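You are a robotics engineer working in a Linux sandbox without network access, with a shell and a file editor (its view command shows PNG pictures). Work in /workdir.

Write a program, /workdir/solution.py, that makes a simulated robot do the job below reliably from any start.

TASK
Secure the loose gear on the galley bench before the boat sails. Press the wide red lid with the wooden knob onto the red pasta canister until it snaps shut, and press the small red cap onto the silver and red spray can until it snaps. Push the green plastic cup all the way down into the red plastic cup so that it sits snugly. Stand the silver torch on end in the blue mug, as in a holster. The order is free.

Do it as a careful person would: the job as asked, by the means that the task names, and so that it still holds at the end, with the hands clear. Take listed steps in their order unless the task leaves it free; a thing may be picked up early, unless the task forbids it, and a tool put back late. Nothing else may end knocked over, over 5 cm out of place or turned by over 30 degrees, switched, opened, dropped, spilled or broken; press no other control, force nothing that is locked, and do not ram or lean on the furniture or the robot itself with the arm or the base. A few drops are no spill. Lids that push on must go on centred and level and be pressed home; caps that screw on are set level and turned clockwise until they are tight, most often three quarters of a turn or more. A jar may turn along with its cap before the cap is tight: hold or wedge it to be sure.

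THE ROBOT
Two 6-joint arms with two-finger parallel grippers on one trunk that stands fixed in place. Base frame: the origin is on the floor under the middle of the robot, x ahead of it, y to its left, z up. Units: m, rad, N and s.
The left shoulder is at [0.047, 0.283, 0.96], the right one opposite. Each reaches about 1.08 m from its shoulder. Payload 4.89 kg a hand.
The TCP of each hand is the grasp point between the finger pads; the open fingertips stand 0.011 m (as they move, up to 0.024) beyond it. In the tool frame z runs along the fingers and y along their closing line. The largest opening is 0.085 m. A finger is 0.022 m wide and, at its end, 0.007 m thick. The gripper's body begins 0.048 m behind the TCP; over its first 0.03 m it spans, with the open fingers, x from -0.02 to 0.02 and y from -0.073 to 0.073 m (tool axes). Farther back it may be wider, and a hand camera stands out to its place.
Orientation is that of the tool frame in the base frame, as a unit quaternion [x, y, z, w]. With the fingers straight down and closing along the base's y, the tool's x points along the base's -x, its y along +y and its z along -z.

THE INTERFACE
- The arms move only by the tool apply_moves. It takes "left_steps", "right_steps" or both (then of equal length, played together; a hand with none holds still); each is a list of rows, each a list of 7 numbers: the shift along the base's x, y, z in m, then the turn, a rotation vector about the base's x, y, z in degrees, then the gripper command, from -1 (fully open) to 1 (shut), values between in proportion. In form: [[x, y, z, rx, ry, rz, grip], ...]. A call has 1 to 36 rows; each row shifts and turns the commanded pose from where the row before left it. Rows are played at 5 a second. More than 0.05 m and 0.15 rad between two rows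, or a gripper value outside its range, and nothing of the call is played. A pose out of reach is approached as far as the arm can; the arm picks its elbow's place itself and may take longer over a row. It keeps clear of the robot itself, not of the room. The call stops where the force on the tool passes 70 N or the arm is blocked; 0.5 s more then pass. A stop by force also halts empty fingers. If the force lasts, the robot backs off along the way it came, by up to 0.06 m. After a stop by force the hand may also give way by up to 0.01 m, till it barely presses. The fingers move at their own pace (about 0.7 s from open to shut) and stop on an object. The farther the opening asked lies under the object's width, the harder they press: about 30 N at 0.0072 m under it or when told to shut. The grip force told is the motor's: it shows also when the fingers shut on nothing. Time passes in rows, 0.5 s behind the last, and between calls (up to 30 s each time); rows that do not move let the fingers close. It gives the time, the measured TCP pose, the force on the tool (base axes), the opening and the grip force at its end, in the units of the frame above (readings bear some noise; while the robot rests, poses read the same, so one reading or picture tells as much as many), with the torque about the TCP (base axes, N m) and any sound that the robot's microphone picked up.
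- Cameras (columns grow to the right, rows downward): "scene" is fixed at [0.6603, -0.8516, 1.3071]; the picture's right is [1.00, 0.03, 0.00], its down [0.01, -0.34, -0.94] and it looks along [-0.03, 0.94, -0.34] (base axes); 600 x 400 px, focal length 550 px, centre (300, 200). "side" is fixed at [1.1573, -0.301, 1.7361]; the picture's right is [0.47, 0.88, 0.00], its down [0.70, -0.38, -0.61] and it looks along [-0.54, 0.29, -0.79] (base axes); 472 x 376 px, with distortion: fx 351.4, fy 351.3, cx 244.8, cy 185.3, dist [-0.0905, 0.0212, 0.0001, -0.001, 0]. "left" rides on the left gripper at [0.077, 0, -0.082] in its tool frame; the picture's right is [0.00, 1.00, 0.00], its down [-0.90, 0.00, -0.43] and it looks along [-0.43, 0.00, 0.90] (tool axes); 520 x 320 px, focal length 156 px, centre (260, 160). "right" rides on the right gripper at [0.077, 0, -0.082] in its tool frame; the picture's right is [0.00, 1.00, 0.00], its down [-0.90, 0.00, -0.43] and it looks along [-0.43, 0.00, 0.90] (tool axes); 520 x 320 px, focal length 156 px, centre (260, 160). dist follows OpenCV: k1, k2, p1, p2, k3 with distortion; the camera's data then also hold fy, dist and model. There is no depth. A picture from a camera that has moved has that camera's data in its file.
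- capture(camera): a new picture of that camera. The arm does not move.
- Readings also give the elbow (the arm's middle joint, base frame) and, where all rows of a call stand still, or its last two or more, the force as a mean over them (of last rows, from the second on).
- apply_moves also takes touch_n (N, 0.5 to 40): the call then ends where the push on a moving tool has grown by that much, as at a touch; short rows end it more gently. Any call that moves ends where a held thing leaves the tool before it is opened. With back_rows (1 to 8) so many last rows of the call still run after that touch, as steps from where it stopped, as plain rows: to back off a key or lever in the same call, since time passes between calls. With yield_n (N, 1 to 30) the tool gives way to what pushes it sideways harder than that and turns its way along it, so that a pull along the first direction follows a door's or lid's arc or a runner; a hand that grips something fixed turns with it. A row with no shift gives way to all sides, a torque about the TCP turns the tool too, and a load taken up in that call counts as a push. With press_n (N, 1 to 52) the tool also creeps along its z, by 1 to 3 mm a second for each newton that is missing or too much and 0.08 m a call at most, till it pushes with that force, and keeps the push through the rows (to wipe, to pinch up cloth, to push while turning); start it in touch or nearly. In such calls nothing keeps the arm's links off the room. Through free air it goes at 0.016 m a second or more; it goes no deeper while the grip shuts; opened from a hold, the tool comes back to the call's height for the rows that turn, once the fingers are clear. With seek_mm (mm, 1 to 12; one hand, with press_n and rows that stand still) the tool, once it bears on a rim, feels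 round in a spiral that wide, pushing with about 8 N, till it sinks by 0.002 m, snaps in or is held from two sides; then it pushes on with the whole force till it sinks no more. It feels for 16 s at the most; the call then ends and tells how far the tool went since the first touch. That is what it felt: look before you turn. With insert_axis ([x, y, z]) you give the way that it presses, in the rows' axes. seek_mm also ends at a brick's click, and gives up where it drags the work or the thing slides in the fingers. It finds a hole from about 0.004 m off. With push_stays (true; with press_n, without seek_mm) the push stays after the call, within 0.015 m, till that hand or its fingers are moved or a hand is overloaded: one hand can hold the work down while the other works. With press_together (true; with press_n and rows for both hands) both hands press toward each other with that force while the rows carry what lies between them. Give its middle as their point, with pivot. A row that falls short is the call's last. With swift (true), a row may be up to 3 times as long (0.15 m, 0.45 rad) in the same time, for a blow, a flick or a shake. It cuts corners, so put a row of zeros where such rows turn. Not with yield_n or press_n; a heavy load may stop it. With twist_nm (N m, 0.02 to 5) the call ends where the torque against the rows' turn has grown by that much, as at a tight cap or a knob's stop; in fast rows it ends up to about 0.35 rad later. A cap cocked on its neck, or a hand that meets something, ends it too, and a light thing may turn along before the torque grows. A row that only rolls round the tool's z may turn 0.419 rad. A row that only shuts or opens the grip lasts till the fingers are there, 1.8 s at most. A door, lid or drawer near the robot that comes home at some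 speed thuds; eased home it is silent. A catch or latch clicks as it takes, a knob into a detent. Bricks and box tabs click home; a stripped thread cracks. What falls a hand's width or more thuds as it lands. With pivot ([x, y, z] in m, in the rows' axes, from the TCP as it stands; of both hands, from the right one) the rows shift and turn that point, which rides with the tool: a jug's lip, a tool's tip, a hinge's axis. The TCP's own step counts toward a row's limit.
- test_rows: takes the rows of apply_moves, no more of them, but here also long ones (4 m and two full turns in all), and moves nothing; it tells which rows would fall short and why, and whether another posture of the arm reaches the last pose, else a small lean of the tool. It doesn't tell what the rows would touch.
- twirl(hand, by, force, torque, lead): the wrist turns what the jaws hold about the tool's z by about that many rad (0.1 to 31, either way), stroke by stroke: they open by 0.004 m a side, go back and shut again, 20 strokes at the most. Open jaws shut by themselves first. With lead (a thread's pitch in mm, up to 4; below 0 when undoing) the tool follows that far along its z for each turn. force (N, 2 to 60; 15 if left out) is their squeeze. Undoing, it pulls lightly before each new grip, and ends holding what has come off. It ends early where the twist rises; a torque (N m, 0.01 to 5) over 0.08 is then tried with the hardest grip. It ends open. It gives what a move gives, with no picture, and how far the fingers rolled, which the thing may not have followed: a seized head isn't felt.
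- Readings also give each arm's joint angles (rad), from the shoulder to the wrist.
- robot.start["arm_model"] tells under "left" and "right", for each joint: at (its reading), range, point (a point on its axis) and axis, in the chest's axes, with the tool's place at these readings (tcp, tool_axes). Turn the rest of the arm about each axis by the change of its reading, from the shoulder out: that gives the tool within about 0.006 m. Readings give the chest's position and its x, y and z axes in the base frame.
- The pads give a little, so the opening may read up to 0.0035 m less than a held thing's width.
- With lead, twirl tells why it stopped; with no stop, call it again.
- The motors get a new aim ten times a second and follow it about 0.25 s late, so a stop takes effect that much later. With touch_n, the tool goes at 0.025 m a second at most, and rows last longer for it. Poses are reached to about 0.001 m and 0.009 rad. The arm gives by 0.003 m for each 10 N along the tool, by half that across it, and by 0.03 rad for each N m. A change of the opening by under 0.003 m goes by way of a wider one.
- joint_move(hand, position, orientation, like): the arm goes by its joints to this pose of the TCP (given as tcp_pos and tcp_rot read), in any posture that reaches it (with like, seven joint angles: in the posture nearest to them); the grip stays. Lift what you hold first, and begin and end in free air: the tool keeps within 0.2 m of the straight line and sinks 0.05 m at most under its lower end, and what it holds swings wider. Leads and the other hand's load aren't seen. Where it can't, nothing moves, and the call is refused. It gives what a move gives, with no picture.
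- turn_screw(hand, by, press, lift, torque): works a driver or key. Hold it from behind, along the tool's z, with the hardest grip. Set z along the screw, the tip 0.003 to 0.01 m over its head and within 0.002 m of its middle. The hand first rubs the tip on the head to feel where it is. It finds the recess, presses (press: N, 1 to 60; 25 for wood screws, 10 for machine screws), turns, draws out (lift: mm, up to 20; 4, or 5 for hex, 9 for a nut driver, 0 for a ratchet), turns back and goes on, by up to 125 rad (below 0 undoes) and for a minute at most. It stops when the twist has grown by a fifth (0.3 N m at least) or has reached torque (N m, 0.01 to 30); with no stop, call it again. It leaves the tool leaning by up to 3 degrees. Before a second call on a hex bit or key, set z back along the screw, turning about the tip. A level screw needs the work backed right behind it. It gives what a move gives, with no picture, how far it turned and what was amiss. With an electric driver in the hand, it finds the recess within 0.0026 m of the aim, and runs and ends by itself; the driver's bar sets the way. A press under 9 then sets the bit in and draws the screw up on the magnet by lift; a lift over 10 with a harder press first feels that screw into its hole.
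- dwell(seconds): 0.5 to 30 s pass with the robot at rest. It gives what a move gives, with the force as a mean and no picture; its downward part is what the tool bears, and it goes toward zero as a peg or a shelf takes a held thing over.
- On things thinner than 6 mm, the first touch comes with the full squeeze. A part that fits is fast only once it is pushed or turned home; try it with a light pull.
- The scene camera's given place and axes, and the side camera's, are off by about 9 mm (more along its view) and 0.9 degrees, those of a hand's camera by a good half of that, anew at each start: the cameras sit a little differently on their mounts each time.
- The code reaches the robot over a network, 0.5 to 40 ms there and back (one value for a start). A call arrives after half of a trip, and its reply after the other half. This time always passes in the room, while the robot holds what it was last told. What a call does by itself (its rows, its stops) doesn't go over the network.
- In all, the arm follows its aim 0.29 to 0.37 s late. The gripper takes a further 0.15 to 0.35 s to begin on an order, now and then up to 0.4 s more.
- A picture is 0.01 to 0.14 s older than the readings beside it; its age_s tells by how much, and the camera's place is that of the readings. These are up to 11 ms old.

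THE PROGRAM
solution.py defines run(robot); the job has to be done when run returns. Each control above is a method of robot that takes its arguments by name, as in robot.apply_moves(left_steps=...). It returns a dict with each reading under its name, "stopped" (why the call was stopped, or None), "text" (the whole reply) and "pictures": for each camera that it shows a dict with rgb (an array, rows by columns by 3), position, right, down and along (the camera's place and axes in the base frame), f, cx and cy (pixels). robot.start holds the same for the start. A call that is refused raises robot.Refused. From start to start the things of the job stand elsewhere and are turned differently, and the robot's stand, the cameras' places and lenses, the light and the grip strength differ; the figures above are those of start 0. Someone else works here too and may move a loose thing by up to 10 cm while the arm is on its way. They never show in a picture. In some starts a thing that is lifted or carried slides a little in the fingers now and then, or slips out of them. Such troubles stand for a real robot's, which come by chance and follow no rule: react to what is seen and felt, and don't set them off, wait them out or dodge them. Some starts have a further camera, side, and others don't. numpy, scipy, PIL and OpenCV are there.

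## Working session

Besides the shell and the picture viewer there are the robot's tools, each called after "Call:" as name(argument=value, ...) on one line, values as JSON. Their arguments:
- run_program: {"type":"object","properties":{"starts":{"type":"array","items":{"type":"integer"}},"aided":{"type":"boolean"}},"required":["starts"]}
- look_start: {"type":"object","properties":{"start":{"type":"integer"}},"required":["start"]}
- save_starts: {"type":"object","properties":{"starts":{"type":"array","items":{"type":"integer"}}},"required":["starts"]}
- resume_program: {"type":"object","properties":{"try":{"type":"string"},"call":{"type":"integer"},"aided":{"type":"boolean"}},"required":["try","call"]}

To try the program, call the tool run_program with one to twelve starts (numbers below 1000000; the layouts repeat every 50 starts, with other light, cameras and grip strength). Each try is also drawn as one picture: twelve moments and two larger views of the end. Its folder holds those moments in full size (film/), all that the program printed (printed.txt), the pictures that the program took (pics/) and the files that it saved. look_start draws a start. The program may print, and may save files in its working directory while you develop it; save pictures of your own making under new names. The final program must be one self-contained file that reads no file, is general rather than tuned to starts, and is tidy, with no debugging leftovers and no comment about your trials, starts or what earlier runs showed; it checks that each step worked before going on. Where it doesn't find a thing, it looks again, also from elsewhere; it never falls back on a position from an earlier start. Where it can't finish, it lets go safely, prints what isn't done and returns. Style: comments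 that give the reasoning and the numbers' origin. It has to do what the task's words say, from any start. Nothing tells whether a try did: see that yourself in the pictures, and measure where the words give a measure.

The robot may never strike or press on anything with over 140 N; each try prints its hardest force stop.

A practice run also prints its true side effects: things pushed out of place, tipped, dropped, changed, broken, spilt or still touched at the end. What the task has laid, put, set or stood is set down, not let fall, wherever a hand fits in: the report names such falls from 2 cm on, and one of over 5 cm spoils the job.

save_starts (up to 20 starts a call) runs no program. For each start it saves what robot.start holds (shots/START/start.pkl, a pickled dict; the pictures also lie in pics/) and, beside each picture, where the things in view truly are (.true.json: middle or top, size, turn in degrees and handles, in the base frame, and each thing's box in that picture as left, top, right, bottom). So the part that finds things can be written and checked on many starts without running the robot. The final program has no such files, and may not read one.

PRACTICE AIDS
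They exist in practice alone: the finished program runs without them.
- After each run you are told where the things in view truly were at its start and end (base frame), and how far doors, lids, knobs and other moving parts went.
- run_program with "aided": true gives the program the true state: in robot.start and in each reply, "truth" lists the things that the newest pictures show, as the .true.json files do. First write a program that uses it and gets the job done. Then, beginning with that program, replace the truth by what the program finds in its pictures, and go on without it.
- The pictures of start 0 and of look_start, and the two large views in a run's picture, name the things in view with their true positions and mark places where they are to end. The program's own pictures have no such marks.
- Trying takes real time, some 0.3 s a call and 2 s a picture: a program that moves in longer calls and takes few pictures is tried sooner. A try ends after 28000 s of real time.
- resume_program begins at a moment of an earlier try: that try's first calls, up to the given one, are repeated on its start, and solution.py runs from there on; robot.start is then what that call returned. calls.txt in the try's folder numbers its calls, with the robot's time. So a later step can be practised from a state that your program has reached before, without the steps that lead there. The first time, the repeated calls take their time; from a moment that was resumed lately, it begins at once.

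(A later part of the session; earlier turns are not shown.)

```bash
cd /workdir && cat src/20_vision.py
```

```text
# ---------------------------------------------------------------- pictures

SIGHT = 0.55          # farther off, a hand camera has under 0.3 pixels to the mm


def finger_reach(opening):
    """How far the fingertips stand beyond the TCP: 0.011 m wide open, 0.024 m shut."""
    return 0.024 - 0.013 * (opening / FULL_OPENING) ** 2.5


def picture_pose(picture):
    return np.array(picture["position"], float), np.array([picture[k] for k in ("right", "down", "along")], float).T


class Camera:
    """A hand camera: its lens, its told place on the tool, and how far it truly sits from there."""

    def __init__(self, picture, tcp, tool):
        eye, axes = picture_pose(picture)
        self.place, self.axes = tool.T @ (eye - tcp), tool.T @ axes
        self.focal, self.shape = picture["f"], picture["rgb"].shape[:2]
        self.centre = np.array([picture["cx"], picture["cy"]]) - 0.5   # pixels count from their middles
        self.error = np.zeros(6)       # shift and rotation vector, in the camera's axes


class Sight:
    """What a hand camera would have before it at a pose of the tool, with these things about."""

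    def __init__(self, camera, tcp, tool, opening, things):
        self.camera, self.tcp, self.tool, self.opening, self.things = camera, tcp, tool, opening, things

    @property
    def eye(self):
        return self.tcp + self.tool @ (self.camera.place + self.camera.axes @ self.camera.error[:3])

    @property
    def axes(self):
        return self.tool @ self.camera.axes @ turn(self.camera.error[3:])

    def project(self, points):
        local = (points - self.eye) @ self.axes
        return self.camera.focal * local[..., :2] / np.maximum(local[..., 2:], 1e-3) + self.camera.centre

    def sees(self, points):
        """Whether the points are ahead of the camera and near enough to make things out."""
        rays = points - self.eye
        return (np.linalg.norm(rays, axis=-1) < SIGHT) & (unit(rays) @ self.axes[:, 2] > 0.35)

    def others(self, kind):
        return [thing for thing in self.things if thing.kind is not kind]

    def clear(self, things=()):
        """1 where the picture shows the room; 0 on the border, the own fingers and these things."""
        half, tip = self.opening / 2, finger_reach(self.opening)
        # Each part is the hull of rectangles (half width in x, y from, y to, z) in the tool frame.
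        pad = [(0.012, half, half + 0.008, tip), (0.014, half, half + 0.016, tip - 0.038)]
        links = [(0.019, half - 0.004, half + 0.022, tip - 0.038), (0.02, 0.006, 0.075, -0.085)]
        palm = [(0.021, 0.0, 0.03, -0.051), (0.038, 0.0, 0.038, -0.075)]
        hulls = [self.tcp + [(x, side * y, z) for w, *ys, z in part for x in (-w, w) for y in ys] @ self.tool.T
                 for part, side in product((pad, links, palm), (1, -1))]
        eye, ahead = self.eye, self.axes[:, 2]
        hulls += [outline(t.kind, t.foot[None], t.axis[None], eye, 0.01)[2] for t in things]
        clear = np.zeros(self.camera.shape, np.uint8)
        clear[1:-1, 1:-1] = 1
        for points in hulls:
            points = points[(points - eye) @ ahead > 0.01]
            if len(points):
                cv2.fillConvexPoly(clear, cv2.convexHull(self.project(points).astype(np.int32)), 0)
        return cv2.erode(clear, np.ones((5, 5), np.uint8))

    def trace(self, kind, feet, axes, gap, clear):
        """The outlines in the clear part of the picture: placement, height, point, pixel, outward direction."""
        which, heights, points, normals = outline(kind, feet, axes, self.eye, gap)
        pixels = self.project(points)
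        seen = pick(clear, pixels) > 0
        return which[seen], heights[seen], points[seen], pixels[seen], unit(normals[seen] @ self.axes[:, :2])

    def shows(self, thing):
        """The part of a thing's outline that nothing hides: points, pixels, outward directions."""
        _, _, points, pixels, out = self.trace(thing.kind, thing.foot[None], thing.axis[None], 0.003, self.clear())
        rays = points[:, None] + np.linspace(0.02, 0.9, 30)[:, None] * (self.eye - points)[:, None]
        free = self.sees(points)
        for other in self.others(thing.kind):
            free &= other.distance(rays).min(axis=1, initial=1.0) > 0.002
        return points[free], pixels[free], out[free]


class View(Sight):
    """A picture of a hand camera, with what the searches need of it."""

    def __init__(self, camera, picture, opening, things):
        eye, axes = picture_pose(picture)
        tool = axes @ camera.axes.T
        super().__init__(camera, eye - tool @ camera.place, tool, opening, things)

        # The bench is the bright, nearly grey part of any picture: it sets white.
        rgb = picture["rgb"].astype(np.float32)
        grey = rgb[(rgb.min(axis=2) > 0.7 * rgb.max(axis=2)) & (rgb.max(axis=2) > 90)]
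        red, green, blue = cv2.split(rgb / (np.median(grey, axis=0) if len(grey) > 500 else 200.0))
        self.tones = cv2.merge([(red + green + blue) / 3, red - green, blue - green])
        value = np.maximum(np.maximum(red, green), blue) + 0.05
        dx, dy = (cv2.Sobel(blur(self.tones, 0.6), -1, *order, scale=1 / 8) for order in ((1, 0), (0, 1)))
        steep = dot(dx, dx) + dot(dy, dy)
        # The way that edges run, as a doubled angle, so that crossing edges cancel in a blur.
        self.grain = cv2.merge([dot(dx, dx) - dot(dy, dy), 2 * dot(dx, dy)]) / (steep + 0.03 ** 2)[..., None]
        busy, greyish = ramp(np.sqrt(steep), 0.015, 0.045), ramp(np.abs(red - blue) / value, 0.4, 0.2)
        self.colours = {
            # Varnished wood is as far from grey as the red things, but has more green than blue.
            "red": ramp((red - green) / value, 0.15, 0.4) * ramp((blue - green) / value, -0.22, -0.1),
            "green": ramp((green - np.maximum(red, blue)) / value, 0.05, 0.2),
            "blue": ramp((blue - red) / value, 0.1, 0.3),
            # Bare metal is grey like the bench, but full of highlights.
            "silver": greyish * busy,
        }
        plain = (busy < 0.5) & (np.abs(self.tones[..., 1:]).max(axis=2) < 0.15) & (self.tones[..., 0] > 0.45)
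        self.bare = cv2.erode(plain.astype(np.uint8), np.ones((5, 5), np.uint8))


def blur(image, width):
    return cv2.GaussianBlur(image, (0, 0), width)


def pick(image, pixels):
    """The nearest pixels' values; beyond the picture, those of its border."""
    column = np.clip(pixels[..., 0] + 0.5, 0, image.shape[1] - 1).astype(int)
    row = np.clip(pixels[..., 1] + 0.5, 0, image.shape[0] - 1).astype(int)
    return image[row, column]


# ---------------------------------------------------------------- fitting outlines to edges

# How a thing may differ from its given pose: rows of (shift, rotation vector).
ON_BENCH = np.diag([0.05, 0.05, 0, 0, 0, 0.5])
LOOSE = np.diag([0.01, 0.01, 0.01, 0.15, 0.15, 0])
ON_MOUNT = np.array([0.005] * 3 + [0.008] * 3)          # a camera: about 5 mm and half a degree


def edges(view, thing, reach):
    """Looks for the thing's edge within reach pixels of each outline point that nothing hides.

    Gives the points, their outward pixel directions, how far out the edge lies and how sure it is.
    """
    points, pixels, out = view.shows(thing)
    if not len(points):
        return points, out, np.zeros(0), np.zeros(0)
    step = 0.25
    offsets = np.arange(-reach - 2, reach + 2 + step, step)
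    across = (pixels[:, None] + offsets[:, None] * out[:, None]).astype(np.float32)
    tones = cv2.remap(view.tones, across, None, cv2.INTER_CUBIC, borderMode=cv2.BORDER_REPLICATE)
    # Shadows and gloss shift a coloured thing's brightness edge, but not its colour edge.
    weights = [1.0 if thing.kind.colour == "silver" else 0.35, 1.0, 1.0]
    slope = np.linalg.norm(ndimage.gaussian_filter1d(tones, 0.6 / step, axis=1, order=1) * weights, axis=2) / step
    crests = (slope > np.roll(slope, 1, axis=1)) & (slope >= np.roll(slope, -1, axis=1)) & (np.abs(offsets) <= reach)
    merit = crests * slope * np.exp(-0.5 * (offsets / reach) ** 2)
    rows, best = np.arange(len(points)), np.clip(merit.argmax(axis=1), 1, len(offsets) - 2)
    before, top, after = (slope[rows, best + k] for k in (-1, 0, 1))
    vertex = np.clip(0.5 * (before - after) / np.minimum(before - 2 * top + after, -1e-9), -1, 1)
    return points, out, offsets[best] + step * vertex, ramp(merit[rows, best], 0.01, 0.05)


def fit(things, views, freedom=ON_BENCH, cameras=(), reaches=(5, 3, 2, 2, 2)):
    """Moves the things, and the given cameras on their mounts, till the outlines lie on the edges.

    Gives the things as fitted, each with its support: the share of its outline that then
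    has an edge within a pixel, or from close by within the profile's own error of 1.2 mm.
    """
    things = list(things)
    scale = block_diag(*[freedom.T] * len(things), *[np.diag(ON_MOUNT)] * len(cameras))
    gone = np.concatenate([np.zeros(6 * len(things))] + [camera.error / ON_MOUNT for camera in cameras])
    for reach in reaches:
        parts = []
        for view, (k, thing) in product(views, enumerate(things)):
            points, out, miss, sure = edges(view, thing, reach)
            # How the outline moves along its normal, in pixels, as the point moves in space.
            axes, rays = view.axes, points - view.eye
            local = rays @ axes
            push = view.camera.focal / local[:, 2:] * np.c_[out, -dot(out, local[:, :2]) / local[:, 2]] @ axes.T
            slope = np.zeros((len(points), len(scale)))
            slope[:, 6 * k:6 * k + 6] = np.c_[push, np.cross(points - thing.middle, push)]
            if view.camera in cameras:
                m = 6 * (len(things) + cameras.index(view.camera))
                slope[:, m:m + 6] = -np.c_[push @ axes, np.cross(rays, push) @ axes]
            slack = np.maximum(0.0012 * view.camera.focal / local[:, 2], 1.0)
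            parts.append((slope @ scale, miss, sure, slack, np.full(len(miss), k)))
        slope, miss, sure, slack, owner = (np.concatenate(column) for column in zip(*parts))
        step = np.zeros(len(scale))
        for width in reach * np.array([1.0, 0.5, 0.3, 0.25]):      # Cauchy weights, ever narrower
            weighted = slope.T * sure / (1 + ((miss - slope @ step) / width) ** 2)
            step = np.linalg.solve(weighted @ slope + np.eye(len(scale)), weighted @ miss - gone)
        gone += step
        changes = (scale @ step).reshape(-1, 6)
        for k, (thing, change) in enumerate(zip(things, changes)):
            rotation = turn(change[3:])
            things[k] = thing.moved(rotation, thing.middle + change[:3] - rotation @ thing.middle)
        for camera, change in zip(cameras, changes[len(things):]):
            camera.error += change
    good = sure * (np.abs(miss - slope @ step) < slack)
    return [(thing, good[owner == k].sum() / max(np.sum(owner == k), 30)) for k, thing in enumerate(things)]


# ---------------------------------------------------------------- searching

def likeness(kind, feet, axes, views, slack, masked=True):
    """For each placement, how well the pictures show the kind there, up to 1.

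    An edge runs along the outline and, where the thing is painted, its colour lies inside
    and not outside.  slack is how many pixels the outline may be off.
    """
    gap = 0.003 * slack ** 1.5
    total, count = np.zeros((2, len(feet)))
    for view in views:
        near = np.nonzero(view.sees(feet + kind.height / 2 * axes))[0]
        clear = view.clear(view.others(kind) if masked else ())
        which, heights, _, pixels, out = view.trace(kind, feet[near], axes[near], gap, clear)
        doubled = np.c_[out[:, 0] ** 2 - out[:, 1] ** 2, 2 * out[:, 0] * out[:, 1]]
        edge = dot(pick(blur(view.grain, slack / 2), pixels), doubled)
        colour = blur(view.colours[kind.colour], slack / 2)
        contrast = pick(colour, pixels - slack * out) * (1 - pick(colour, pixels + (slack + 1) * out))
        total += np.bincount(near[which], np.where(heights < kind.painted, contrast * (1 + edge) / 2, edge), len(feet))
        count += np.bincount(near[which], minlength=len(feet))
    return total / (count + 0.1 / gap)      # 0.1 m of outline in doubt: a glimpse can't be sure


def grid(low, high, cell, height):
    xs, ys = np.meshgrid(*(np.arange(a, b, cell) for a, b in zip(low, high)), indexing="ij")
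    return np.stack([xs, ys, np.full_like(xs, height)], axis=-1)


def peaks(places, scores, count, apart):
    """The indices of the best scores whose places lie that far apart."""
    best, scores = [], scores.copy()
    while len(best) < count and scores.max(initial=0) > 0:
        best.append(scores.argmax())
        scores[np.linalg.norm(places - places[best[-1]], axis=1) < apart] = 0
    return best


def standing(kind, views, low, high, axis=UP):
    """The likeliest places for a kind to stand between two corners of the bench, best first."""
    places = grid(low, high, 0.016, BENCH + kind.height * (axis[2] < 0)).reshape(-1, 3)
    around = np.array(list(product((-1, 0, 1), (-1, 0, 1), [0])))
    for slack, count, apart, step in ((4, 40, 0.02, 0.008), (3, 20, 0.02, 0.004), (2, 4, 0.04, 0)):
        scores = likeness(kind, places, np.tile(axis, (len(places), 1)), views, slack)
        feet = places[peaks(places, scores, count, apart)]
        places = (feet[:, None] + step * around).reshape(-1, 3)
    return [Thing(kind, foot, axis) for foot in feet]


def lying(kind, views, low, high):
    """The likeliest ways for a kind to lie between two corners of the bench.

    A lying thing is low, so the pictures agree on it in a plan at the height of its axis.
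    There it is a patch of its colour that ends on all sides, unlike the rack or the cloth.
    """
    cell, margin = 0.004, 0.12
    points = grid(np.subtract(low, margin), np.add(high, margin), cell, BENCH + 0.9 * kind.radius)
    total, weight = np.zeros((2, *points.shape[:2]))
    for view in views:
        pixels, rays = view.project(points), points - view.eye
        seen = pick(view.clear(view.others(kind)), pixels) * view.sees(points) / dot(rays, rays)
        total, weight = total + seen * pick(view.colours[kind.colour], pixels), weight + seen
    plan, known = total / np.maximum(weight, 1e-6), (weight > 0).astype(float)

    def mean(window):
        sums, counts = (cv2.filter2D(image, -1, window.astype(float)) for image in (plan, known))
        return sums / np.maximum(counts, 0.7 * window.sum())

    offsets = grid([-margin] * 2, [margin + cell / 2] * 2, cell, 0)
    yaws, scores = np.radians(np.arange(0, 180, 7.5)), []
    for yaw in yaws:
        along, across = offsets @ level(yaw), offsets @ level(yaw + np.pi / 2)
        beyond, beside = np.abs(along) - kind.height / 2, np.abs(across) - kind.r.mean()
        rim = np.abs(np.maximum(beyond, beside) - 0.02) < 0.01
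        sides = [(beside > beyond) & (across > 0), (beside > beyond) & (across < 0), beyond > beside]
        scores.append(mean((beyond < 0) & (beside < 0)) - np.max([mean(rim & side) for side in sides], axis=0))
    inner = np.all((points[..., :2] >= low) & (points[..., :2] <= high), axis=-1)
    places, yaws, scores = points[inner], yaws[np.argmax(scores, axis=0)][inner], np.max(scores, axis=0)[inner]
    return [laid(kind, places[i], yaws[i] + flip) for i in peaks(places, scores, 3, 0.06) for flip in (0, np.pi)]


def perched(kind, target, seat, views):
    """The likeliest ways for a kind to sit on its target: home, skewed on the rim, or leaning inside."""
    ways = level(np.arange(12) * np.pi / 6)
    poses = [(target.at(height) + away * way, unit(UP + slope * way))
             for height, way in product((seat, (seat + target.kind.height) / 2), ways)
             for away, slope in ((0, 0), (0.008, 0), (0.02, 0), (0.008, 0.2), (0.008, -0.2), (0.014, -0.45))]
    feet, axes = map(np.array, zip(*poses))
    scores = likeness(kind, feet, axes, views, 3, masked=False)
    best = peaks(feet + kind.height * axes, scores, 4, 0.01)
    return [Thing(kind, target.at(seat), UP)] + [Thing(kind, feet[i], axes[i]) for i in best]


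def covering(thing, views):
    """How much of a painted thing's top shows its colour.  It tells a lid from the bare rim below it."""
    kind = thing.kind
    ring = thing.at(min(kind.height, kind.painted)) + 0.6 * kind.radius * level(np.arange(12) * np.pi / 6)
    shares = [pick(view.colours[kind.colour], pixels)[pick(view.clear(), pixels) > 0]
              for view in views for pixels in [view.project(ring)]]
    return np.concatenate(shares + [[0.0]]).mean() if kind.painted else 1.0


def best_of(candidates, views, freedom=ON_BENCH, reaches=(5, 3, 2, 2, 2)):
    """Fits each candidate to the pictures; gives the best and how sure it is, up to 1."""
    best, sureness = None, 0.0
    for candidate in candidates:
        (thing, support), = fit([candidate], views, freedom, reaches=reaches)
        look = likeness(thing.kind, thing.foot[None], thing.axis[None], views, 2, masked=False)[0]
        if support * look > sureness ** 2:
            best, sureness = thing, np.sqrt(support * look)
    return best, sureness


class Clutter:
    """Where things other than the job's may stand on the bench, and how high.

    The bench is free where the pictures show it bare, or agree on a flat pattern like the
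    cloth's.  What is dark or hidden counts as clutter too, so it is shunned, not forbidden.
    """

    CELL, LOW, HIGH = 0.004, (0.1, -0.9), (1.3, 0.9)

    def __init__(self, views, things):
        floor = grid(self.LOW, self.HIGH, self.CELL, BENCH)
        seen, bare, patterns = [], [], []
        for view in views:
            pixels = view.project(floor)
            brightness = pick(view.tones[..., 0], pixels)
            seen.append(pick(view.clear(things), pixels) * view.sees(floor))
            bare.append(seen[-1] * pick(view.bare, pixels))
            patterns.append(seen[-1] * (blur(brightness, 1.0) - blur(brightness, 3.0)))
        votes, everyone = 0, sum(patterns)
        for plain, own in zip(bare, patterns):
            rest = everyone - own
            agreement = blur(own * rest, 3.0) / np.sqrt(blur(own * own, 3.0) * blur(rest * rest, 3.0) + 1e-8)
            votes = votes + (plain | (agreement > 0.75))
        taken = votes <= 0.4 * sum(seen)
        for thing in things:                   # these are known better, and will move
            taken &= thing.distance(floor + 0.01 * UP, with_handle=True) > 0.03
        # The dish rack is the tallest clutter within reach; the bottles stand along the back.
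        ahead = floor[..., 0]
        self.heights = ndimage.median_filter(taken, 7) * np.where(ahead < 1.04, 0.12, 0.26)
        # Near the robot there is only the low rail of the bench's edge, and then its own stand.
        self.heights[ahead < 0.6] = 0.01
        self.heights[ahead < 0.25] = 0.26
        self.heights = ndimage.maximum_filter(self.heights, 7)

    def top(self, points):
        return BENCH + pick(self.heights.T, (points[..., :2] - self.LOW) / self.CELL)
```

```bash
cd /workdir && cat src/30_arm.py src/40_plan.py
```

```text
# ---------------------------------------------------------------- the arms
#
# The fingers always close along a level line, so a pose is (x, y, z, yaw, lean): the fingers
# point down, leaning toward the yaw, and the camera rides on the side away from the yaw.

class Trouble(Exception):
    """A step did not go as planned, and has to be begun again from a fresh look."""


def tool_axes(poses):
    yaw, lean = poses[..., 3], poses[..., 4, None]
    along, closing = level(yaw) * np.sin(lean) - UP * np.cos(lean), level(yaw + np.pi / 2)
    return np.stack([np.cross(closing, along), closing, along], axis=-1)


def raised(poses, height):
    return poses + np.multiply.outer(height, [0, 0, 1, 0, 0])


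def between(start, end, shares):
    return start + np.multiply.outer(shares, end - start)


def posture(hand, poses):
    """The elbow-up posture for each pose: joint angles (NaN out of reach), and points along the wrist.

    The lengths are those of robot.start["arm_model"].  The left arm mirrors the right one.
    """
    mirror = np.array([1, -1 if hand == "left" else 1, 1])
    base, upper, fore, offset = np.array([0.06, -0.42, 0.96]), 0.425, 0.392, 0.134
    tool = tool_axes(poses) * mirror[:, None]
    x, z = tool[..., 0], tool[..., 2]
    wrist = poses[:, :3] * mirror - 0.242 * z - base
    with np.errstate(invalid="ignore"):
        swing = np.arctan2(wrist[:, 1], wrist[:, 0]) - np.arcsin(offset / np.hypot(wrist[:, 0], wrist[:, 1]))
        ahead, side = level(swing), level(swing + np.pi / 2)
        link = unit(np.cross(z, side))
        knuckle = wrist - 0.1 * link
        out, up = dot(knuckle, ahead), knuckle[:, 2]
        elbow = np.arccos((out ** 2 + up ** 2 - upper ** 2 - fore ** 2) / (2 * upper * fore))
    shoulder = np.arctan2(out, up) - np.arctan2(fore * np.sin(elbow), upper + fore * np.cos(elbow))
    pitch = (shoulder + elbow + np.arctan2(link[:, 2], dot(link, ahead)) + 1.3) % (2 * np.pi) - 1.3
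    roll = np.arctan2(-dot(x, np.cross(z, link)), -dot(x, link))
    angles = np.c_[swing, shoulder, elbow, pitch, np.arccos(dot(z, side)), roll]
    points = np.stack([wrist, knuckle, knuckle - offset / 2 * side, knuckle - offset * side], axis=1)
    return angles, np.nan_to_num((points + base) * mirror)


# The joints' ranges, less 0.15 rad; the elbow and the wrist's middle joint keep off their dead points.
JOINT_RANGES = np.array([(-2.8, 2.8), (-1.5, 1.8), (0.25, 2.7), (-1.0, 4.6), (0.35, 2.8), (-2.9, 2.9)])
WRIST_RADIUS = 0.062
# The hand as balls (x, y, z, radius) in the tool frame: links, palm, body, camera and its rod.
HAND_BALLS = np.array([(0, 0.053, -0.058, 0.022), (0, -0.053, -0.058, 0.022), (0, 0.035, -0.088, 0.026),
                       (0, -0.035, -0.088, 0.026), (0, 0, -0.075, 0.025), (0, 0, -0.12, 0.042), (0, 0, -0.18, 0.045),
                       (0.083, 0, -0.094, 0.026), (0.05, 0, -0.12, 0.022), (-0.038, 0, -0.105, 0.024)])


def finger_balls(opening):
    tip = finger_reach(opening)
    return np.array([(0, side * (opening / 2 + out), tip - back, radius) for side in (1, -1)
                     for out, back, radius in ((0.003, 0.01, 0.011), (0.008, 0.028, 0.013), (0.014, 0.046, 0.017))])


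class Arm:
    """One arm with its camera and what it holds."""

    def __init__(self, robot, hand):
        self.robot, self.hand = robot, hand
        self.reading = robot.start
        self.grip = -1.0
        self.held = None              # the thing in the fingers, in the tool frame
        self.heard = ""               # the sounds since this was last cleared
        self.camera = Camera(robot.start["pictures"][hand], self.tcp, self.tool)

    def read(self, name):
        return np.array(self.reading[f"{self.hand}_{name}"], float)

    @property
    def tcp(self):
        return self.read("tcp_pos")

    @property
    def tool(self):
        return Rotation.from_quat(self.read("tcp_rot")).as_matrix()

    @property
    def opening(self):
        return float(np.clip(self.read("gripper_width"), 0, FULL_OPENING))

    @property
    def pose(self):
        tool = self.tool
        yaw = bearing(tool[:, 1]) - np.pi / 2
        return np.array([*self.tcp, yaw, np.arctan2(tool[:, 2] @ level(yaw), -tool[2, 2])])

    @property
    def load(self):
        """The held thing in the base frame."""
        return self.held.moved(self.tool, self.tcp)

    @property
    def safe_height(self):
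        """The TCP's height at which the hand and its load clear the capped can, the tallest thing."""
        hang = self.tcp[2] - self.load.surface()[:, 2].min() if self.held else 0.0
        return BENCH + 0.21 + max(hang, 0.05)

    def hold(self, thing):
        self.held = thing.moved(self.tool.T, -self.tool.T @ self.tcp)

    def send(self, rows, **options):
        """Plays rows of (shift, turn); gives why they were stopped, or None."""
        steps = [[*map(float, row), self.grip] for row in rows]
        self.reading = self.robot.apply_moves(**{f"{self.hand}_steps": steps}, **options)
        self.heard += str(self.reading.get("heard", ""))
        return self.reading["stopped"]

    def follow(self, poses, **options):
        """Goes from the measured pose through these, one to a row; gives why it was stopped, or None."""
        places = np.vstack([self.tcp, poses[:, :3]])
        tools = Rotation.from_matrix(np.concatenate([self.tool[None], tool_axes(poses)]))
        rows = np.c_[np.diff(places, axis=0), (tools[1:] * tools[:-1].inv()).as_rotvec(degrees=True)]
        for first in range(0, len(rows), 36):
            stopped = self.send(rows[first:first + 36], **options)
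            if stopped:
                return stopped
        return None

    def path(self, corners):
        """Poses along straight legs through the corners.  Each leg is eased, so that it ends true."""
        start = self.pose
        start[3] += 2 * np.pi * np.round((corners[0][3] - start[3]) / (2 * np.pi))
        legs = []
        for end in corners:
            # The fastest row stays within four fifths of a row's limits, 0.05 m and 0.15 rad.
            size = max(np.linalg.norm((end - start)[:3]) / 0.04, np.linalg.norm((end - start)[3:]) / 0.11)
            speeds = np.ones(2 + int(np.ceil(size)))
            for k, share in ((1, 0.67), (0, 0.33)):
                speeds[k] = speeds[-1 - k] = share
            if size > 0.01:
                legs.append(between(start, end, np.cumsum(speeds) / speeds.sum()))
            start = end
        return np.vstack(legs + [start])

    def move(self, *corners, guard=None):
        """Goes through the corners.  With a guard (N) it goes slowly, and a touch is trouble."""
        for _ in range(3):
            stopped = self.follow(self.path(corners), **({"touch_n": guard} if guard else {}))
            if stopped and "left the tool" in stopped and self.held is None:
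                continue                      # said of a thing that has only been pressed
            if stopped:
                raise Trouble(f"the {self.hand} arm was stopped: {stopped}")
            break
        if np.linalg.norm(self.tcp - corners[-1][:3]) > 0.015:
            raise Trouble(f"the {self.hand} arm fell short")

    def settle(self, pose):
        """Takes out the last millimetres."""
        for _ in range(3):
            if np.linalg.norm(self.tcp - pose[:3]) > 0.0007:
                self.move(pose)

    def push(self, depth, force, step):
        """Goes straight down by steps till the push has grown by the force; gives whether it met anything."""
        count = int(np.clip(np.ceil(depth / step), 1, 36))
        stopped = self.send([(0, 0, -depth / count, 0, 0, 0)] * count, touch_n=force)
        if stopped and "left the tool" in stopped:
            raise Trouble(f"the {self.hand} hand lost its hold")
        # A weak grip slides before it gives the whole force.
        return bool(stopped) or self.read("wrist_force")[2] > 4

    def set_opening(self, opening):
        self.grip = float(np.clip(1 - 2 * opening / FULL_OPENING, -1, 1))
        self.send(np.zeros((1, 6)))           # such a row lasts till the fingers are there


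# ---------------------------------------------------------------- choosing poses

@dataclass(frozen=True)
class Job:
    """A thing to be put on or into another.  Heights count from each one's foot."""
    text: str
    kind: Kind
    target: Kind
    seat: float           # the height on the target where the thing's foot ends
    hold: float           # the height where the fingers take the thing
    width: float          # how wide it is there
    room: float           # how far below that the fingertips may reach
    opening: float        # of the fingers, on their way in and out
    push: float           # the force that brings it home
    lead: float           # how far above its seat the target already guides it
    tips: tuple = None    # for pressing on top of it: the fingers' opening and the height they meet
    snaps: bool = False
    play: float = 0.004   # how far off the target's middle it may end


# The torch comes last, as it is the easiest to knock over.  It stands on its wide head and
# is held just behind its switch, where its weight twists it least in the fingers.
JOBS = [
    Job("press the wide lid onto the pasta canister", LID, CANISTER, seat=0.1215, hold=0.038, width=0.021,
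        room=0.0115, opening=0.06, push=15, lead=0.008, tips=(0.045, 0.023), snaps=True),
    Job("press the cap onto the spray can", CAP, CAN, seat=0.13, hold=0.026, width=0.066,
        room=0.02, opening=FULL_OPENING, push=22, lead=0.008, tips=(0.01, 0.046), snaps=True),
    Job("push the green cup into the red cup", GREEN_CUP, RED_CUP, seat=0.0445, hold=0.092, width=0.0735,
        room=0.03, opening=FULL_OPENING, push=12, lead=0.03, tips=(0.066, 0.1)),
    Job("stand the torch in the mug", TORCH, MUG, seat=0.004, hold=0.106, width=0.028,
        room=0.022, opening=0.07, push=2.5, lead=0.03, play=0.02),
]
YAWS = np.radians(np.arange(0, 360, 10))
LEANS = np.radians(np.arange(-75, 76, 7.5))


def strain(hand, poses, opening, things, clutter, held=None, handled=()):
    """How ill each pose suits the arm: 0 is easy, infinite is out of reach or in collision.

    held is a thing in the tool frame.  The things in handled stand in for those of their
    kinds; the fingers and the held thing may touch them, and the hand may come closer.
    """
    angles, wrist = posture(hand, poses)
    margins = np.nan_to_num(np.minimum(angles - JOINT_RANGES[:, 0], JOINT_RANGES[:, 1] - angles), nan=-1).min(axis=1)
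    balls = [HAND_BALLS, finger_balls(opening)]
    if held:
        balls.append(np.pad(held.surface(), ((0, 0), (0, 1))))
    balls = np.vstack(balls)
    centres = np.concatenate([wrist, poses[:, None, :3] + balls[:, :3] @ tool_axes(poses).transpose(0, 2, 1)], axis=1)
    radii = np.append([WRIST_RADIUS] * wrist.shape[1], balls[:, 3])
    body = wrist.shape[1] + len(HAND_BALLS)
    gaps = (centres[:, :body, 2] - radii[:body] - BENCH).min(axis=1)
    for thing in things:
        if all(thing.kind is not other.kind for other in handled):
            gaps = np.minimum(gaps, (thing.distance(centres, with_handle=True) - radii).min(axis=1))
    for thing in handled:
        gaps = np.minimum(gaps, 2 * (thing.distance(centres[:, :body], with_handle=True) - radii[:body]).min(axis=1))
    cost = ramp(margins, 0.4, 0) ** 2 + 3 * ramp(gaps, 0.035, 0) ** 2
    if clutter:
        rims = [centres + 0.7 * radii[:, None] * way for way in level(np.arange(4) * np.pi / 2)]
        tops = np.max([clutter.top(rim) for rim in rims], axis=0)
        depths = (tops > BENCH) * (tops + 0.015 + radii - centres[..., 2])
        cost += 0.5 * ramp(depths[:, :body], 0, 0.04).sum(axis=1)
        if not handled:
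            cost += ramp(depths[:, body:], 0, 0.04).max(axis=1)
    return np.where((margins > 0) & (gaps > 0.003), cost, np.inf)


def highest(hand, pose, height):
    """The pose raised to a height, or as near to it as the arm reaches."""
    poses = raised(pose, np.linspace(0, max(height - pose[2], 0), 20))
    reached = np.nan_to_num(posture(hand, poses)[0][:, 2]) > JOINT_RANGES[2, 0] + 0.1
    return poses[max(np.cumprod(reached).sum() - 1, 0)]


def route(hand, start, goal, cost_of):
    """The cheapest way to a pose: straight up, across, straight down.  Gives its corners, or None.

    The last joint can't turn all round, so the yaw may have to go the long way.  At the end of
    its reach the arm may have to draw in first, and a leaning hand to straighten before it turns.
    """
    best, best_cost = None, np.inf
    nearest = np.round((start[3] - goal[3]) / (2 * np.pi))
    shoulder = np.array([0.06, 0.42 if hand == "left" else -0.42])
    for vias, turns, rise in product(([], [0.5], [0.2, 0.8]), (0, 1, -1), (0, 0.03, 0.06, 0.1, 0.15)):
        end = goal + [0, 0, 0, 2 * np.pi * (nearest + turns), 0]
        height = max(start[2], end[2]) + rise
        first, last = highest(hand, start, height), highest(hand, end, height)
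        middles = between(first, last, vias)
        middles[:, 2] = height
        offsets = middles[:, :2] - shoulder
        middles[:, :2] = shoulder + unit(offsets) * np.minimum(np.linalg.norm(offsets, axis=1, keepdims=True), 0.7)
        if len(vias) == 2:
            middles[:, 3:] = (start[3], 0), (end[3], 0)
        corners = [start, first, *middles, last, end]
        sizes = np.linalg.norm(np.diff(corners, axis=0) * [1, 1, 1, 0.12, 0.2], axis=1)
        if sizes.sum() >= best_cost or abs(end[3] - start[3]) > 7:
            continue
        poses = np.vstack([between(a, b, np.linspace(0, 1, 2 + int(size / 0.015)))
                           for a, b, size in zip(corners, corners[1:], sizes)])
        costs = cost_of(poses)
        # The arm is at the start already: if that is tight, it only must not get worse.
        leaving = np.cumprod(np.isinf(costs)).astype(bool) & (np.arange(len(poses)) < 2 + sizes[0] / 0.015)
        cost = sizes.sum() + 0.1 * costs[~leaving].sum()
        if cost < best_cost and np.nanmax(np.abs(np.diff(posture(hand, poses)[0], axis=0))) < 1:
            best, best_cost = corners, cost
    return best


def square_yaws(thing):
    """The yaws at which the fingers close square to a thing's axis: all, if it is upright."""
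    yaws = bearing(thing.axis) + YAWS
    return yaws[np.abs(level(yaws + np.pi / 2) @ thing.axis) < 0.1]


def grasps(job, thing):
    """The poses from which the fingers can take the thing."""
    point = thing.at(job.hold)
    room = job.room if thing.upright else point[2] - BENCH - 0.003
    poses = np.array([(*point, yaw, lean) for yaw, lean in product(square_yaws(thing), LEANS)])
    # Draw back till the fingertips' lower corners (a finger is 0.022 m wide) clear what lies below.
    sin, cos = np.abs(np.sin(poses[:, 4])), np.cos(poses[:, 4])
    back = np.maximum(finger_reach(job.width) - (room - 0.011 * sin) / cos, 0)
    poses[:, :3] -= back[:, None] * tool_axes(poses)[..., 2]
    return poses[back < finger_reach(job.width) - 0.004]


def in_tool(thing, pose):
    tool = tool_axes(pose)
    return thing.moved(tool.T, -tool.T @ pose[:3])


def placings(held, goal):
    """The poses that bring a held thing into the goal's place, one for each of its square yaws."""
    poses = np.zeros((len(square_yaws(goal)), 5))
    poses[:, 3] = square_yaws(goal)
    lean = np.arctan2(-held.axis[0], -held.axis[2]) - np.arctan2(level(poses[:, 3]) @ goal.axis, goal.axis[2])
    poses[:, 4] = (lean + np.pi) % (2 * np.pi) - np.pi
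    poses[:, :3] = goal.foot - tool_axes(poses) @ held.foot
    return poses
```

```bash
cd /workdir && cat src/50_galley.py
```

```text
# ---------------------------------------------------------------- finding one's way about the bench

# In the order in which they are sought: each one found is masked out for those that look like it.
KINDS = [GREEN_CUP, CANISTER, LID, MUG, RED_CUP, CAP, CAN, TORCH]
WHOLE_BENCH = (0.42, -0.6), (1.1, 0.68)       # as far as the arms reach
SURE = 0.45                                   # look-alikes stay below this, the things themselves above
# Poses of the right hand that show its half of the bench from all sides; the left mirrors them.
SURVEY = np.array([(0.60, -0.22, 1.22, 0, 0), (0.84, -0.20, 1.15, 0, 0.26), (0.66, -0.40, 1.12, -1.3, -0.26),
                   (0.70, -0.17, 1.12, 1.3, 0), (0.62, -0.24, 1.13, 2.6, -0.35)])
PARKED = np.array([0.38, -0.55, 1.25, 0, 0])


def for_hand(hand, pose):
    return pose * [1, -1, 1, -1, 1] if hand == "left" else pose


class Bench:
    """What is known of the bench, and how the arms move and look about on it."""

    def __init__(self, robot):
        self.robot = robot
        self.arms = [Arm(robot, hand) for hand in HANDS]
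        self.things = {}              # by kind: where it was last seen; held and lost things are left out
        self.lost = {}                # by kind: where to begin looking for it
        self.views = {}               # by kind: pictures that show it where it is now
        self.rounds = 0               # how often the whole bench was looked over
        self.clutter = None

    @property
    def holder(self):
        return next((arm for arm in self.arms if arm.held), None)

    def costs(self, arm, poses, opening=None, held=None, handled=()):
        return strain(arm.hand, poses, arm.opening if opening is None else opening, self.things.values(),
                      self.clutter, held or arm.held, handled)

    def go(self, arm, goal):
        """Takes the arm to a pose through free air, once the other arm is parked; gives whether it could."""
        corners = route(arm.hand, arm.pose, goal, lambda poses: self.costs(arm, poses))
        if corners is None:
            return False
        for other in self.arms:
            if other is not arm:
                self.park(other)
        arm.move(*corners)
        return True

    def travel(self, arm, goal):
        if not self.go(arm, goal):
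            raise Trouble(f"the {arm.hand} arm has no clear way")

    def park(self, arm):
        parked = for_hand(arm.hand, PARKED)
        if np.linalg.norm(arm.tcp - parked[:3]) > 0.02:
            corners = route(arm.hand, arm.pose, parked, lambda poses: self.costs(arm, poses))
            if corners is None:
                raise Trouble(f"the {arm.hand} arm has no clear way back")
            arm.move(*corners)

    def rise(self, arm, height):
        arm.move(highest(arm.hand, arm.pose, height))

    def about(self, arm, pose=None):
        """The things that can hide one another, with the arm's load as it is at this pose."""
        if arm.held is None:
            return list(self.things.values())
        return [*self.things.values(), arm.load if pose is None else arm.held.moved(tool_axes(pose), pose[:3])]

    def look(self, arm):
        picture = self.robot.capture(camera=arm.hand)["pictures"][arm.hand]
        return View(arm.camera, picture, arm.opening, self.about(arm))

    def look_at(self, arm, thing, height, turns, count):
        """Pictures of a thing from so many sides, with the TCP at a height and one of these (yaw, lean)."""
        poses = np.array([(*(thing.middle + away * level(way))[:2], height, *turn_)
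                          for way, away, turn_ in product(YAWS[::3], (0.07, 0.12, 0.18), turns)])
        costs = self.costs(arm, poses)
        poses, costs = poses[costs < 3], costs[costs < 3]
        merits, sides = [], []
        for pose, cost in zip(poses, costs):
            sight = Sight(arm.camera, pose[:3], tool_axes(pose), arm.opening, self.about(arm, pose))
            ray = sight.eye - thing.middle
            merits.append(len(sight.shows(thing)[0]) / np.linalg.norm(ray) ** 0.5 / (1 + cost))
            sides.append(unit(ray))
        views = []
        for pose in poses[peaks(np.array(sides), np.array(merits), count + 2, 0.6)]:
            if len(views) < count and self.go(arm, pose):
                views.append(self.look(arm))
        return views

    def look_all_round(self):
        """Pictures of the whole bench, each time from somewhat different places."""
        aside = 0.06 * min(self.rounds, 1) * level(2.4 * self.rounds)
        self.rounds += 1
        views = []
        for arm in [self.holder] if self.holder else self.arms:
            for pose in SURVEY:
                pose = for_hand(arm.hand, pose + [*aside, 0, 0])
                pose[2] = max(pose[2], arm.safe_height)
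                if arm.held:
                    pose[4] = arm.pose[4]
                if self.go(arm, pose):
                    views.append(self.look(arm))
        return views

    def survey(self):
        """Finds the things, and by them how the cameras sit on the hands."""
        views, cameras = self.look_all_round(), [arm.camera for arm in self.arms]
        # A wrong guess or two is outvoted here, and the true cameras then tell right from wrong.
        painted = [kind for kind in KINDS if kind.painted]
        guesses = [thing for kind in painted for thing in standing(kind, views, *WHOLE_BENCH)[:1]]
        fit(guesses, views, cameras=cameras, reaches=(8, 6, 4, 3, 2))
        for kind in KINDS:
            self.find(kind, views, *WHOLE_BENCH)
            for view in views:
                view.things = list(self.things.values())
        fitted = fit(self.things.values(), views, cameras=cameras, reaches=(3, 2, 2))
        self.things = {thing.kind: thing for thing, _ in fitted}
        self.clutter = Clutter(views, list(self.things.values()))

    def find(self, kind, views, low, high):
        """Seeks a thing between two corners of the bench, as it stands or as it may have fallen."""
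        ways = [lambda: standing(kind, views, low, high), lambda: lying(kind, views, low, high),
                lambda: standing(kind, views, low, high, -UP)]
        others = [thing for thing in self.things.values() if thing.kind is not kind]
        best, sureness = None, SURE
        for way in ways[1::-1] if kind is TORCH else ways:
            free = [c for c in way() if all(o.distance(c.middle) > 0.01 or o.foot[2] > c.middle[2] for o in others)]
            thing, sure = best_of(free, views)
            if sure > sureness:
                best, sureness = thing, sure
            if sureness > SURE + 0.12:
                break
        for job in JOBS:
            if job.kind is kind and job.target in self.things and sureness <= SURE + 0.12:
                thing, sure = best_of(perched(kind, self.things[job.target], job.seat, views), views, LOOSE)
                if sure > sureness and covering(thing, views) > 0.5:
                    best = thing
        if best:
            self.note(best, views)
        return best is not None

    def note(self, thing, views=()):
        self.things[thing.kind], self.views[thing.kind] = thing, list(views)
        self.lost.pop(thing.kind, None)

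    def lose(self, kind):
        self.lost[kind] = self.things.pop(kind).middle

    def locate(self, kind):
        """Finds a lost thing, first round its last place and then on the whole bench; gives whether it did."""
        if kind in self.lost:
            place = self.lost.pop(kind)
            arm = self.holder or self.arms[int(place[1] < 0)]
            turns = [arm.pose[3:]] if arm.held else list(product(YAWS[::9], (0, 0.45)))
            views = self.look_at(arm, Thing(kind, np.append(place[:2], BENCH), UP), arm.safe_height, turns, 3)
            if views:                 # it may have been moved by 0.1 m, or have rolled somewhat farther
                self.find(kind, views, place[:2] - 0.16, place[:2] + 0.16)
        if kind not in self.things:
            views = self.look_all_round()
            return bool(views) and self.find(kind, views, *WHOLE_BENCH)
        return True

    def confirm(self, kind, view):
        """Checks in a new picture that a thing is still there, and betters its place."""
        thing = self.things[kind]
        if len(view.shows(thing)[0]) < 30:
            return
        if fit([thing], [view])[0][1] < 0.4:
            self.lose(kind)
            raise Trouble(f"the {kind.name} is not where it was")
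        views = [view] + [v for v in self.views[kind] if np.linalg.norm(v.eye - thing.middle) < 0.3]
        self.note(fit([thing], views, reaches=(3, 2, 2))[0][0], views)

    def resting_places(self, kind, near):
        """Ways to stand or lay a thing on free parts of the bench, behind its rail; the nearest first."""
        places = grid((0.62, -0.45), (0.92, 0.46), 0.04, BENCH).reshape(-1, 3)
        others = [thing for thing in self.things.values() if thing.kind is not kind]
        for place in sorted(places, key=lambda place: np.linalg.norm((place - near)[:2])):
            ways = [laid(kind, place, yaw) for yaw in YAWS[::3]] if kind is TORCH else [Thing(kind, place, UP)]
            for thing in ways:
                points = thing.surface()
                if (self.clutter.top(points).max() <= BENCH
                        and all(other.distance(points, with_handle=True).min() > 0.03 for other in others)):
                    yield thing


# ---------------------------------------------------------------- the work

EASY = 1.5                # a plan with less strain is not worth a regrasp


class Galley(Bench):
    """The steps of the work."""

    def __init__(self, robot):
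        super().__init__(robot)
        self.home = set()             # the jobs whose thing was heard or felt to go home
        self.pressed = set()          # the jobs whose thing was pressed with the fingertips as it now sits

    def seat(self, job):
        """The job's thing as it is to end."""
        return Thing(job.kind, self.things[job.target].at(job.seat), UP)

    def headroom(self, job, goal):
        """How far above its goal the thing is clear of the rim, if the goal is its seat."""
        return 0.025 + (job.target.height - job.seat if self.on_target(job, goal) else 0)

    def on_target(self, job, thing):
        return job.target in self.things and np.linalg.norm(thing.foot - self.seat(job).foot) < 0.04

    def placing_costs(self, job, arm, held, goal):
        """What it costs, at each of the placings, to bring the load to a goal and let go of it."""
        poses = placings(held, goal)
        handled = [goal] + ([self.things[job.target]] if self.on_target(job, goal) else [])
        costs = sum(share * self.costs(arm, raised(poses, lift), job.opening, held, handled)
                    for share, lift in ((1, 0), (0.5, self.headroom(job, goal))))
        # Leaning the other way, the camera sees less of what lies below the load.
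        return costs + 0.3 * poses[:, 4] ** 2 + 0.3 * ramp(-poses[:, 4], 0.3, 1.0) * goal.upright

    def choose(self, job, thing, goal):
        """The least strain with which the thing is brought to a goal, and the arm and the grasp for that."""
        poses = grasps(job, thing)
        options = [(np.inf, None, None)]
        for arm in self.arms:
            taking = sum(share * self.costs(arm, raised(poses, lift), job.opening, handled=[thing])
                         for share, lift in ((1, 0), (0.3, 0.05), (0.3, 0.11)))
            taking += 0.3 * poses[:, 4] ** 2 + 0.02 * np.abs(np.nan_to_num(posture(arm.hand, poses)[0][:, 5]))
            putting = {}              # it depends only on how the thing lies in the fingers
            for pose, cost in zip(poses[np.isfinite(taking)], taking[np.isfinite(taking)]):
                held = in_tool(thing, pose)
                key = tuple(np.round(held.axis[::2], 2))
                if key not in putting:
                    putting[key] = self.placing_costs(job, arm, held, goal).min()
                options.append((cost + putting[key], arm, pose))
        return min(options, key=lambda option: option[0])

    def fetch(self, job):
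        """Picks the thing up for its seat.  Where that is awkward, it is first put in a better place."""
        thing = self.things[job.kind]
        cost, arm, grasp = self.choose(job, thing, self.seat(job))
        detour, least = None, cost - 0.5
        for rest in islice(self.resting_places(job.kind, thing.middle), 60):
            if cost < EASY or least < EASY:
                break
            onward = self.choose(job, rest, self.seat(job))[0]
            there, *how = self.choose(job, thing, rest) if onward < least else [np.inf]
            if there + onward < least:
                detour, least = (*how, rest), there + onward
        if detour:
            arm, grasp, rest = detour
            self.take(job, arm, grasp)
            self.set_down(job, arm, rest)
            cost, arm, grasp = self.choose(job, rest, self.seat(job))
        if np.isinf(cost):
            raise Trouble(f"no grasp brings the {job.kind.name} to the {job.target.name}")
        self.take(job, arm, grasp)

    def take(self, job, arm, grasp):
        """Picks the thing up, looking at it again on each stage of the way down."""
        planned = self.things[job.kind]
        clear = planned.surface()[:, 2].max() - grasp[2] + 0.026      # the fingertips are then above it
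        arm.set_opening(job.opening)
        self.travel(arm, raised(grasp, clear + 0.07))
        for lift in (clear + 0.012, 0, 0):
            self.confirm(job.kind, self.look(arm))
            thing, pose = self.things[job.kind], grasp.copy()
            pose[:3] += thing.at(job.hold) - planned.at(job.hold)
            pose[3] += np.cross(planned.axis, thing.axis)[2]
            if np.linalg.norm(raised(pose, lift)[:3] - arm.tcp) > 0.001:
                arm.move(raised(pose, lift), guard=4)
        arm.set_opening(0)
        if abs(arm.opening - job.width) > 0.006:
            self.lose(job.kind)
            raise Trouble(f"the fingers did not close on the {job.kind.name}")
        # The fingers have drawn it into their middle plane.
        arm.hold(self.things.pop(job.kind))
        arm.held = Thing(job.kind, arm.held.foot * [1, 0, 1], unit(arm.held.axis * [1, 0, 1]))
        self.home.discard(job)
        self.pressed.discard(job)
        self.measure_load(job, arm, self.look(arm))
        self.rise(arm, arm.tcp[2] + self.headroom(job, planned))

    def measure_load(self, job, arm, view):
        """Sees whether the load has slid or swung in the fingers."""
        if abs(arm.opening - job.width) > 0.012:
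            raise Trouble(f"the {job.kind.name} has slipped out of the fingers")
        load, (x, y, z) = arm.load, arm.tool.T
        freedom = block_diag([0.004 * x, 0.001 * y, 0.004 * z], [0.01 * x, 0.06 * y, 0.01 * z])
        (seen, support), = fit([load], [view], freedom)
        if support > 0.4 and max(np.linalg.norm(seen.at(h) - load.at(h)) for h in (0, job.kind.height)) > 0.004:
            arm.hold(seen)

    def best_placing(self, job, arm, goal):
        """The number of the placing that suits the arm best, or None."""
        rolls = posture(arm.hand, np.vstack([arm.pose, placings(arm.held, goal)]))[0][:, 5]
        costs = self.placing_costs(job, arm, arm.held, goal) + 0.02 * np.abs(np.nan_to_num(rolls[1:] - rolls[0]))
        return costs.argmin() if np.isfinite(costs.min()) else None

    def set_down(self, job, arm, rest):
        """Sets the load down on the bench, by touch."""
        way = self.best_placing(job, arm, rest)
        if way is None:
            raise Trouble(f"the {job.kind.name} can't be set down there")
        for lift in (0.06, 0.025):
            self.travel(arm, raised(placings(arm.held, rest)[way], lift))
            self.measure_load(job, arm, self.look(arm))
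        if not arm.push(0.04, 2.5, 0.0015):
            raise Trouble(f"the {job.kind.name} did not meet the bench")
        self.let_go(job, arm, rest)

    def put_back(self, job, arm):
        """Frees the hand of a load that it can't bring home."""
        for rest in self.resting_places(job.kind, arm.load.middle):
            if self.best_placing(job, arm, rest) is not None:
                return self.set_down(job, arm, rest)
        raise Trouble(f"there is no room for the {job.kind.name}")

    def put(self, job, arm):
        """Brings the load over its seat, looks at both, and lowers it till it is home."""
        way, lift = self.best_placing(job, arm, self.seat(job)), self.headroom(job, self.seat(job))
        if way is None:
            self.put_back(job, arm)
            raise Trouble(f"the {job.target.name} is out of this grasp's reach")

        def above(height):
            return raised(placings(arm.held, self.seat(job))[way], height)

        # Right above the target the load hides it, so look from beside it first.
        for view in self.look_at(arm, self.things[job.target], above(lift + 0.015)[2], [above(0)[3:]], 1):
            self.measure_load(job, arm, view)
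            self.confirm(job.target, view)
        self.travel(arm, above(lift))
        view = self.look(arm)
        self.measure_load(job, arm, view)
        self.confirm(job.target, view)

        arm.settle(above(lift - 0.015))
        arm.heard = ""
        arm.push(lift - 0.02, 4, 0.004)                   # gently, to 5 mm above the seat
        early = arm.tcp[2] - above(0)[2]
        if early > job.lead and "snap" not in arm.heard:
            raise Trouble(f"the {job.kind.name} met the {job.target.name} too early")
        if not arm.push(max(early, 0) + job.lead, job.push, 0.001) and "snap" not in arm.heard:
            self.lose(job.target)
            raise Trouble(f"the {job.kind.name} did not meet the {job.target.name}")
        if "snap" in arm.heard or not job.snaps:
            self.home.add(job)
        self.let_go(job, arm, self.seat(job))

    def let_go(self, job, arm, thing):
        """Opens before it lifts, or the fingers would pull a lid off again."""
        arm.set_opening(job.opening)
        arm.held = None
        self.note(thing)
        self.rise(arm, thing.surface()[:, 2].max() + 0.05)

    def press(self, job):
        """Presses the thing home with the fingertips, which can't slide as the grip can."""
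        (opening, height), seat = job.tips, self.seat(job)
        poses = np.array([(*seat.at(height), yaw, lean) for yaw, lean in product(YAWS, LEANS)])
        tool = tool_axes(poses)
        # Leaning fingers meet it with their lower corners.
        poses[:, :3] -= finger_reach(opening) * tool[..., 2] + 0.011 * np.sign(poses[:, 4:].round(3)) * tool[..., 0]
        costs = np.array([self.costs(arm, poses, opening, handled=[seat, self.things[job.target]])
                          + 2 * poses[:, 4] ** 2 - 0.02 * np.cos(poses[:, 3] - arm.pose[3])
                          + 0.1 * np.linalg.norm(arm.tcp - seat.foot) for arm in self.arms])
        if np.isinf(costs.min()):
            raise Trouble(f"the {job.kind.name} is out of reach")
        hand, way = np.unravel_index(costs.argmin(), costs.shape)
        arm, pose = self.arms[hand], poses[way]
        clear = self.things[job.kind].surface()[:, 2].max() - seat.at(height)[2] + 0.015
        arm.set_opening(opening)
        self.travel(arm, raised(pose, clear + 0.03))
        self.confirm(job.target, self.look(arm))
        arm.settle(raised(pose, clear))
        arm.heard = ""
        self.pressed.add(job)
        arm.push(clear + 0.004, 3, 0.003)
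        if arm.push(0.02, job.push + 5, 0.001) and ("snap" in arm.heard or arm.tcp[2] < pose[2] + 0.002):
            self.home.add(job)
        self.rise(arm, pose[2] + clear + 0.025)

    def inspect(self, job):
        """Looks from two sides at the thing on its target; gives whether it sits centred, level and low."""
        seat = self.seat(job)
        arm = min(self.arms, key=lambda arm: np.linalg.norm(arm.tcp - seat.foot))
        views = self.look_at(arm, seat, seat.at(job.kind.height)[2] + 0.05, [arm.pose[3:], (0, 0), (0, 0.45)], 2)
        if not views:
            raise Trouble(f"the {job.target.name} can't be looked at")
        (target, support), = fit([self.things[job.target]], views)
        thing, sure = best_of(perched(job.kind, target, job.seat, views), views, LOOSE)
        if sure < 0.3 or covering(thing, views) < 0.5:
            self.lose(job.kind)
            self.lose(job.target)
            return False
        self.note(thing, views)
        offset = thing.foot - target.at(job.seat)
        return np.linalg.norm(offset[:2]) < job.play and offset[2] < 0.004 and thing.axis[2] > np.cos(0.07)

    def do(self, job):
        """One attempt at a job, from wherever it stands; gives whether it is then done."""
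        for kind in [job.target, *([] if self.holder else [job.kind]), *self.lost]:
            if not self.locate(kind) and kind in (job.kind, job.target):
                raise Trouble(f"the {kind.name} is not to be seen")
        if not self.holder:
            # A thing that sits on its target already gets a press; if that doesn't help, it is put on anew.
            offset = self.things[job.kind].foot - self.seat(job).foot
            sits = np.linalg.norm(offset[:2]) < 1.5 * job.play and abs(offset[2]) < 0.02
            if sits and job not in self.pressed:
                self.home.discard(job)
            else:
                self.fetch(job)
        if self.holder:
            self.put(job, self.holder)
        if job not in self.home:
            if job.tips:
                self.press(job)
            else:
                self.home.add(job)
                self.pressed.add(job)
        return self.inspect(job) and job in self.home

    def recover(self, job):
        """After trouble, lets things come to rest, sees what the hands still hold, and gets them clear."""
        reading = self.robot.dwell(seconds=1.0)
        for arm in self.arms:
            arm.reading = reading
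            if arm.held and abs(arm.opening - job.width) > 0.012:
                self.lost[job.kind], arm.held = arm.load.middle, None
            if arm.held is None and arm.grip > 0.9:
                arm.set_opening(job.opening)
            self.rise(arm, arm.safe_height)

    def finish(self, job):
        """Works at a job till it is done or plainly can't be; gives whether it is."""
        for attempt in range(6):
            try:
                if attempt:
                    self.recover(job)
                if self.do(job):
                    return True
            except (Trouble, self.robot.Refused) as trouble:
                print(f"Beginning again: {trouble}.")
        for _ in range(2):
            with suppress(Trouble, self.robot.Refused):
                self.recover(job)
                if self.holder:
                    self.put_back(job, self.holder)
        return False


def run(robot):
    galley = Galley(robot)
    galley.survey()
    for job in JOBS:
        if not galley.finish(job):
            print(f"Not done: {job.text}.")
    for arm in galley.arms:
        galley.park(arm)
```

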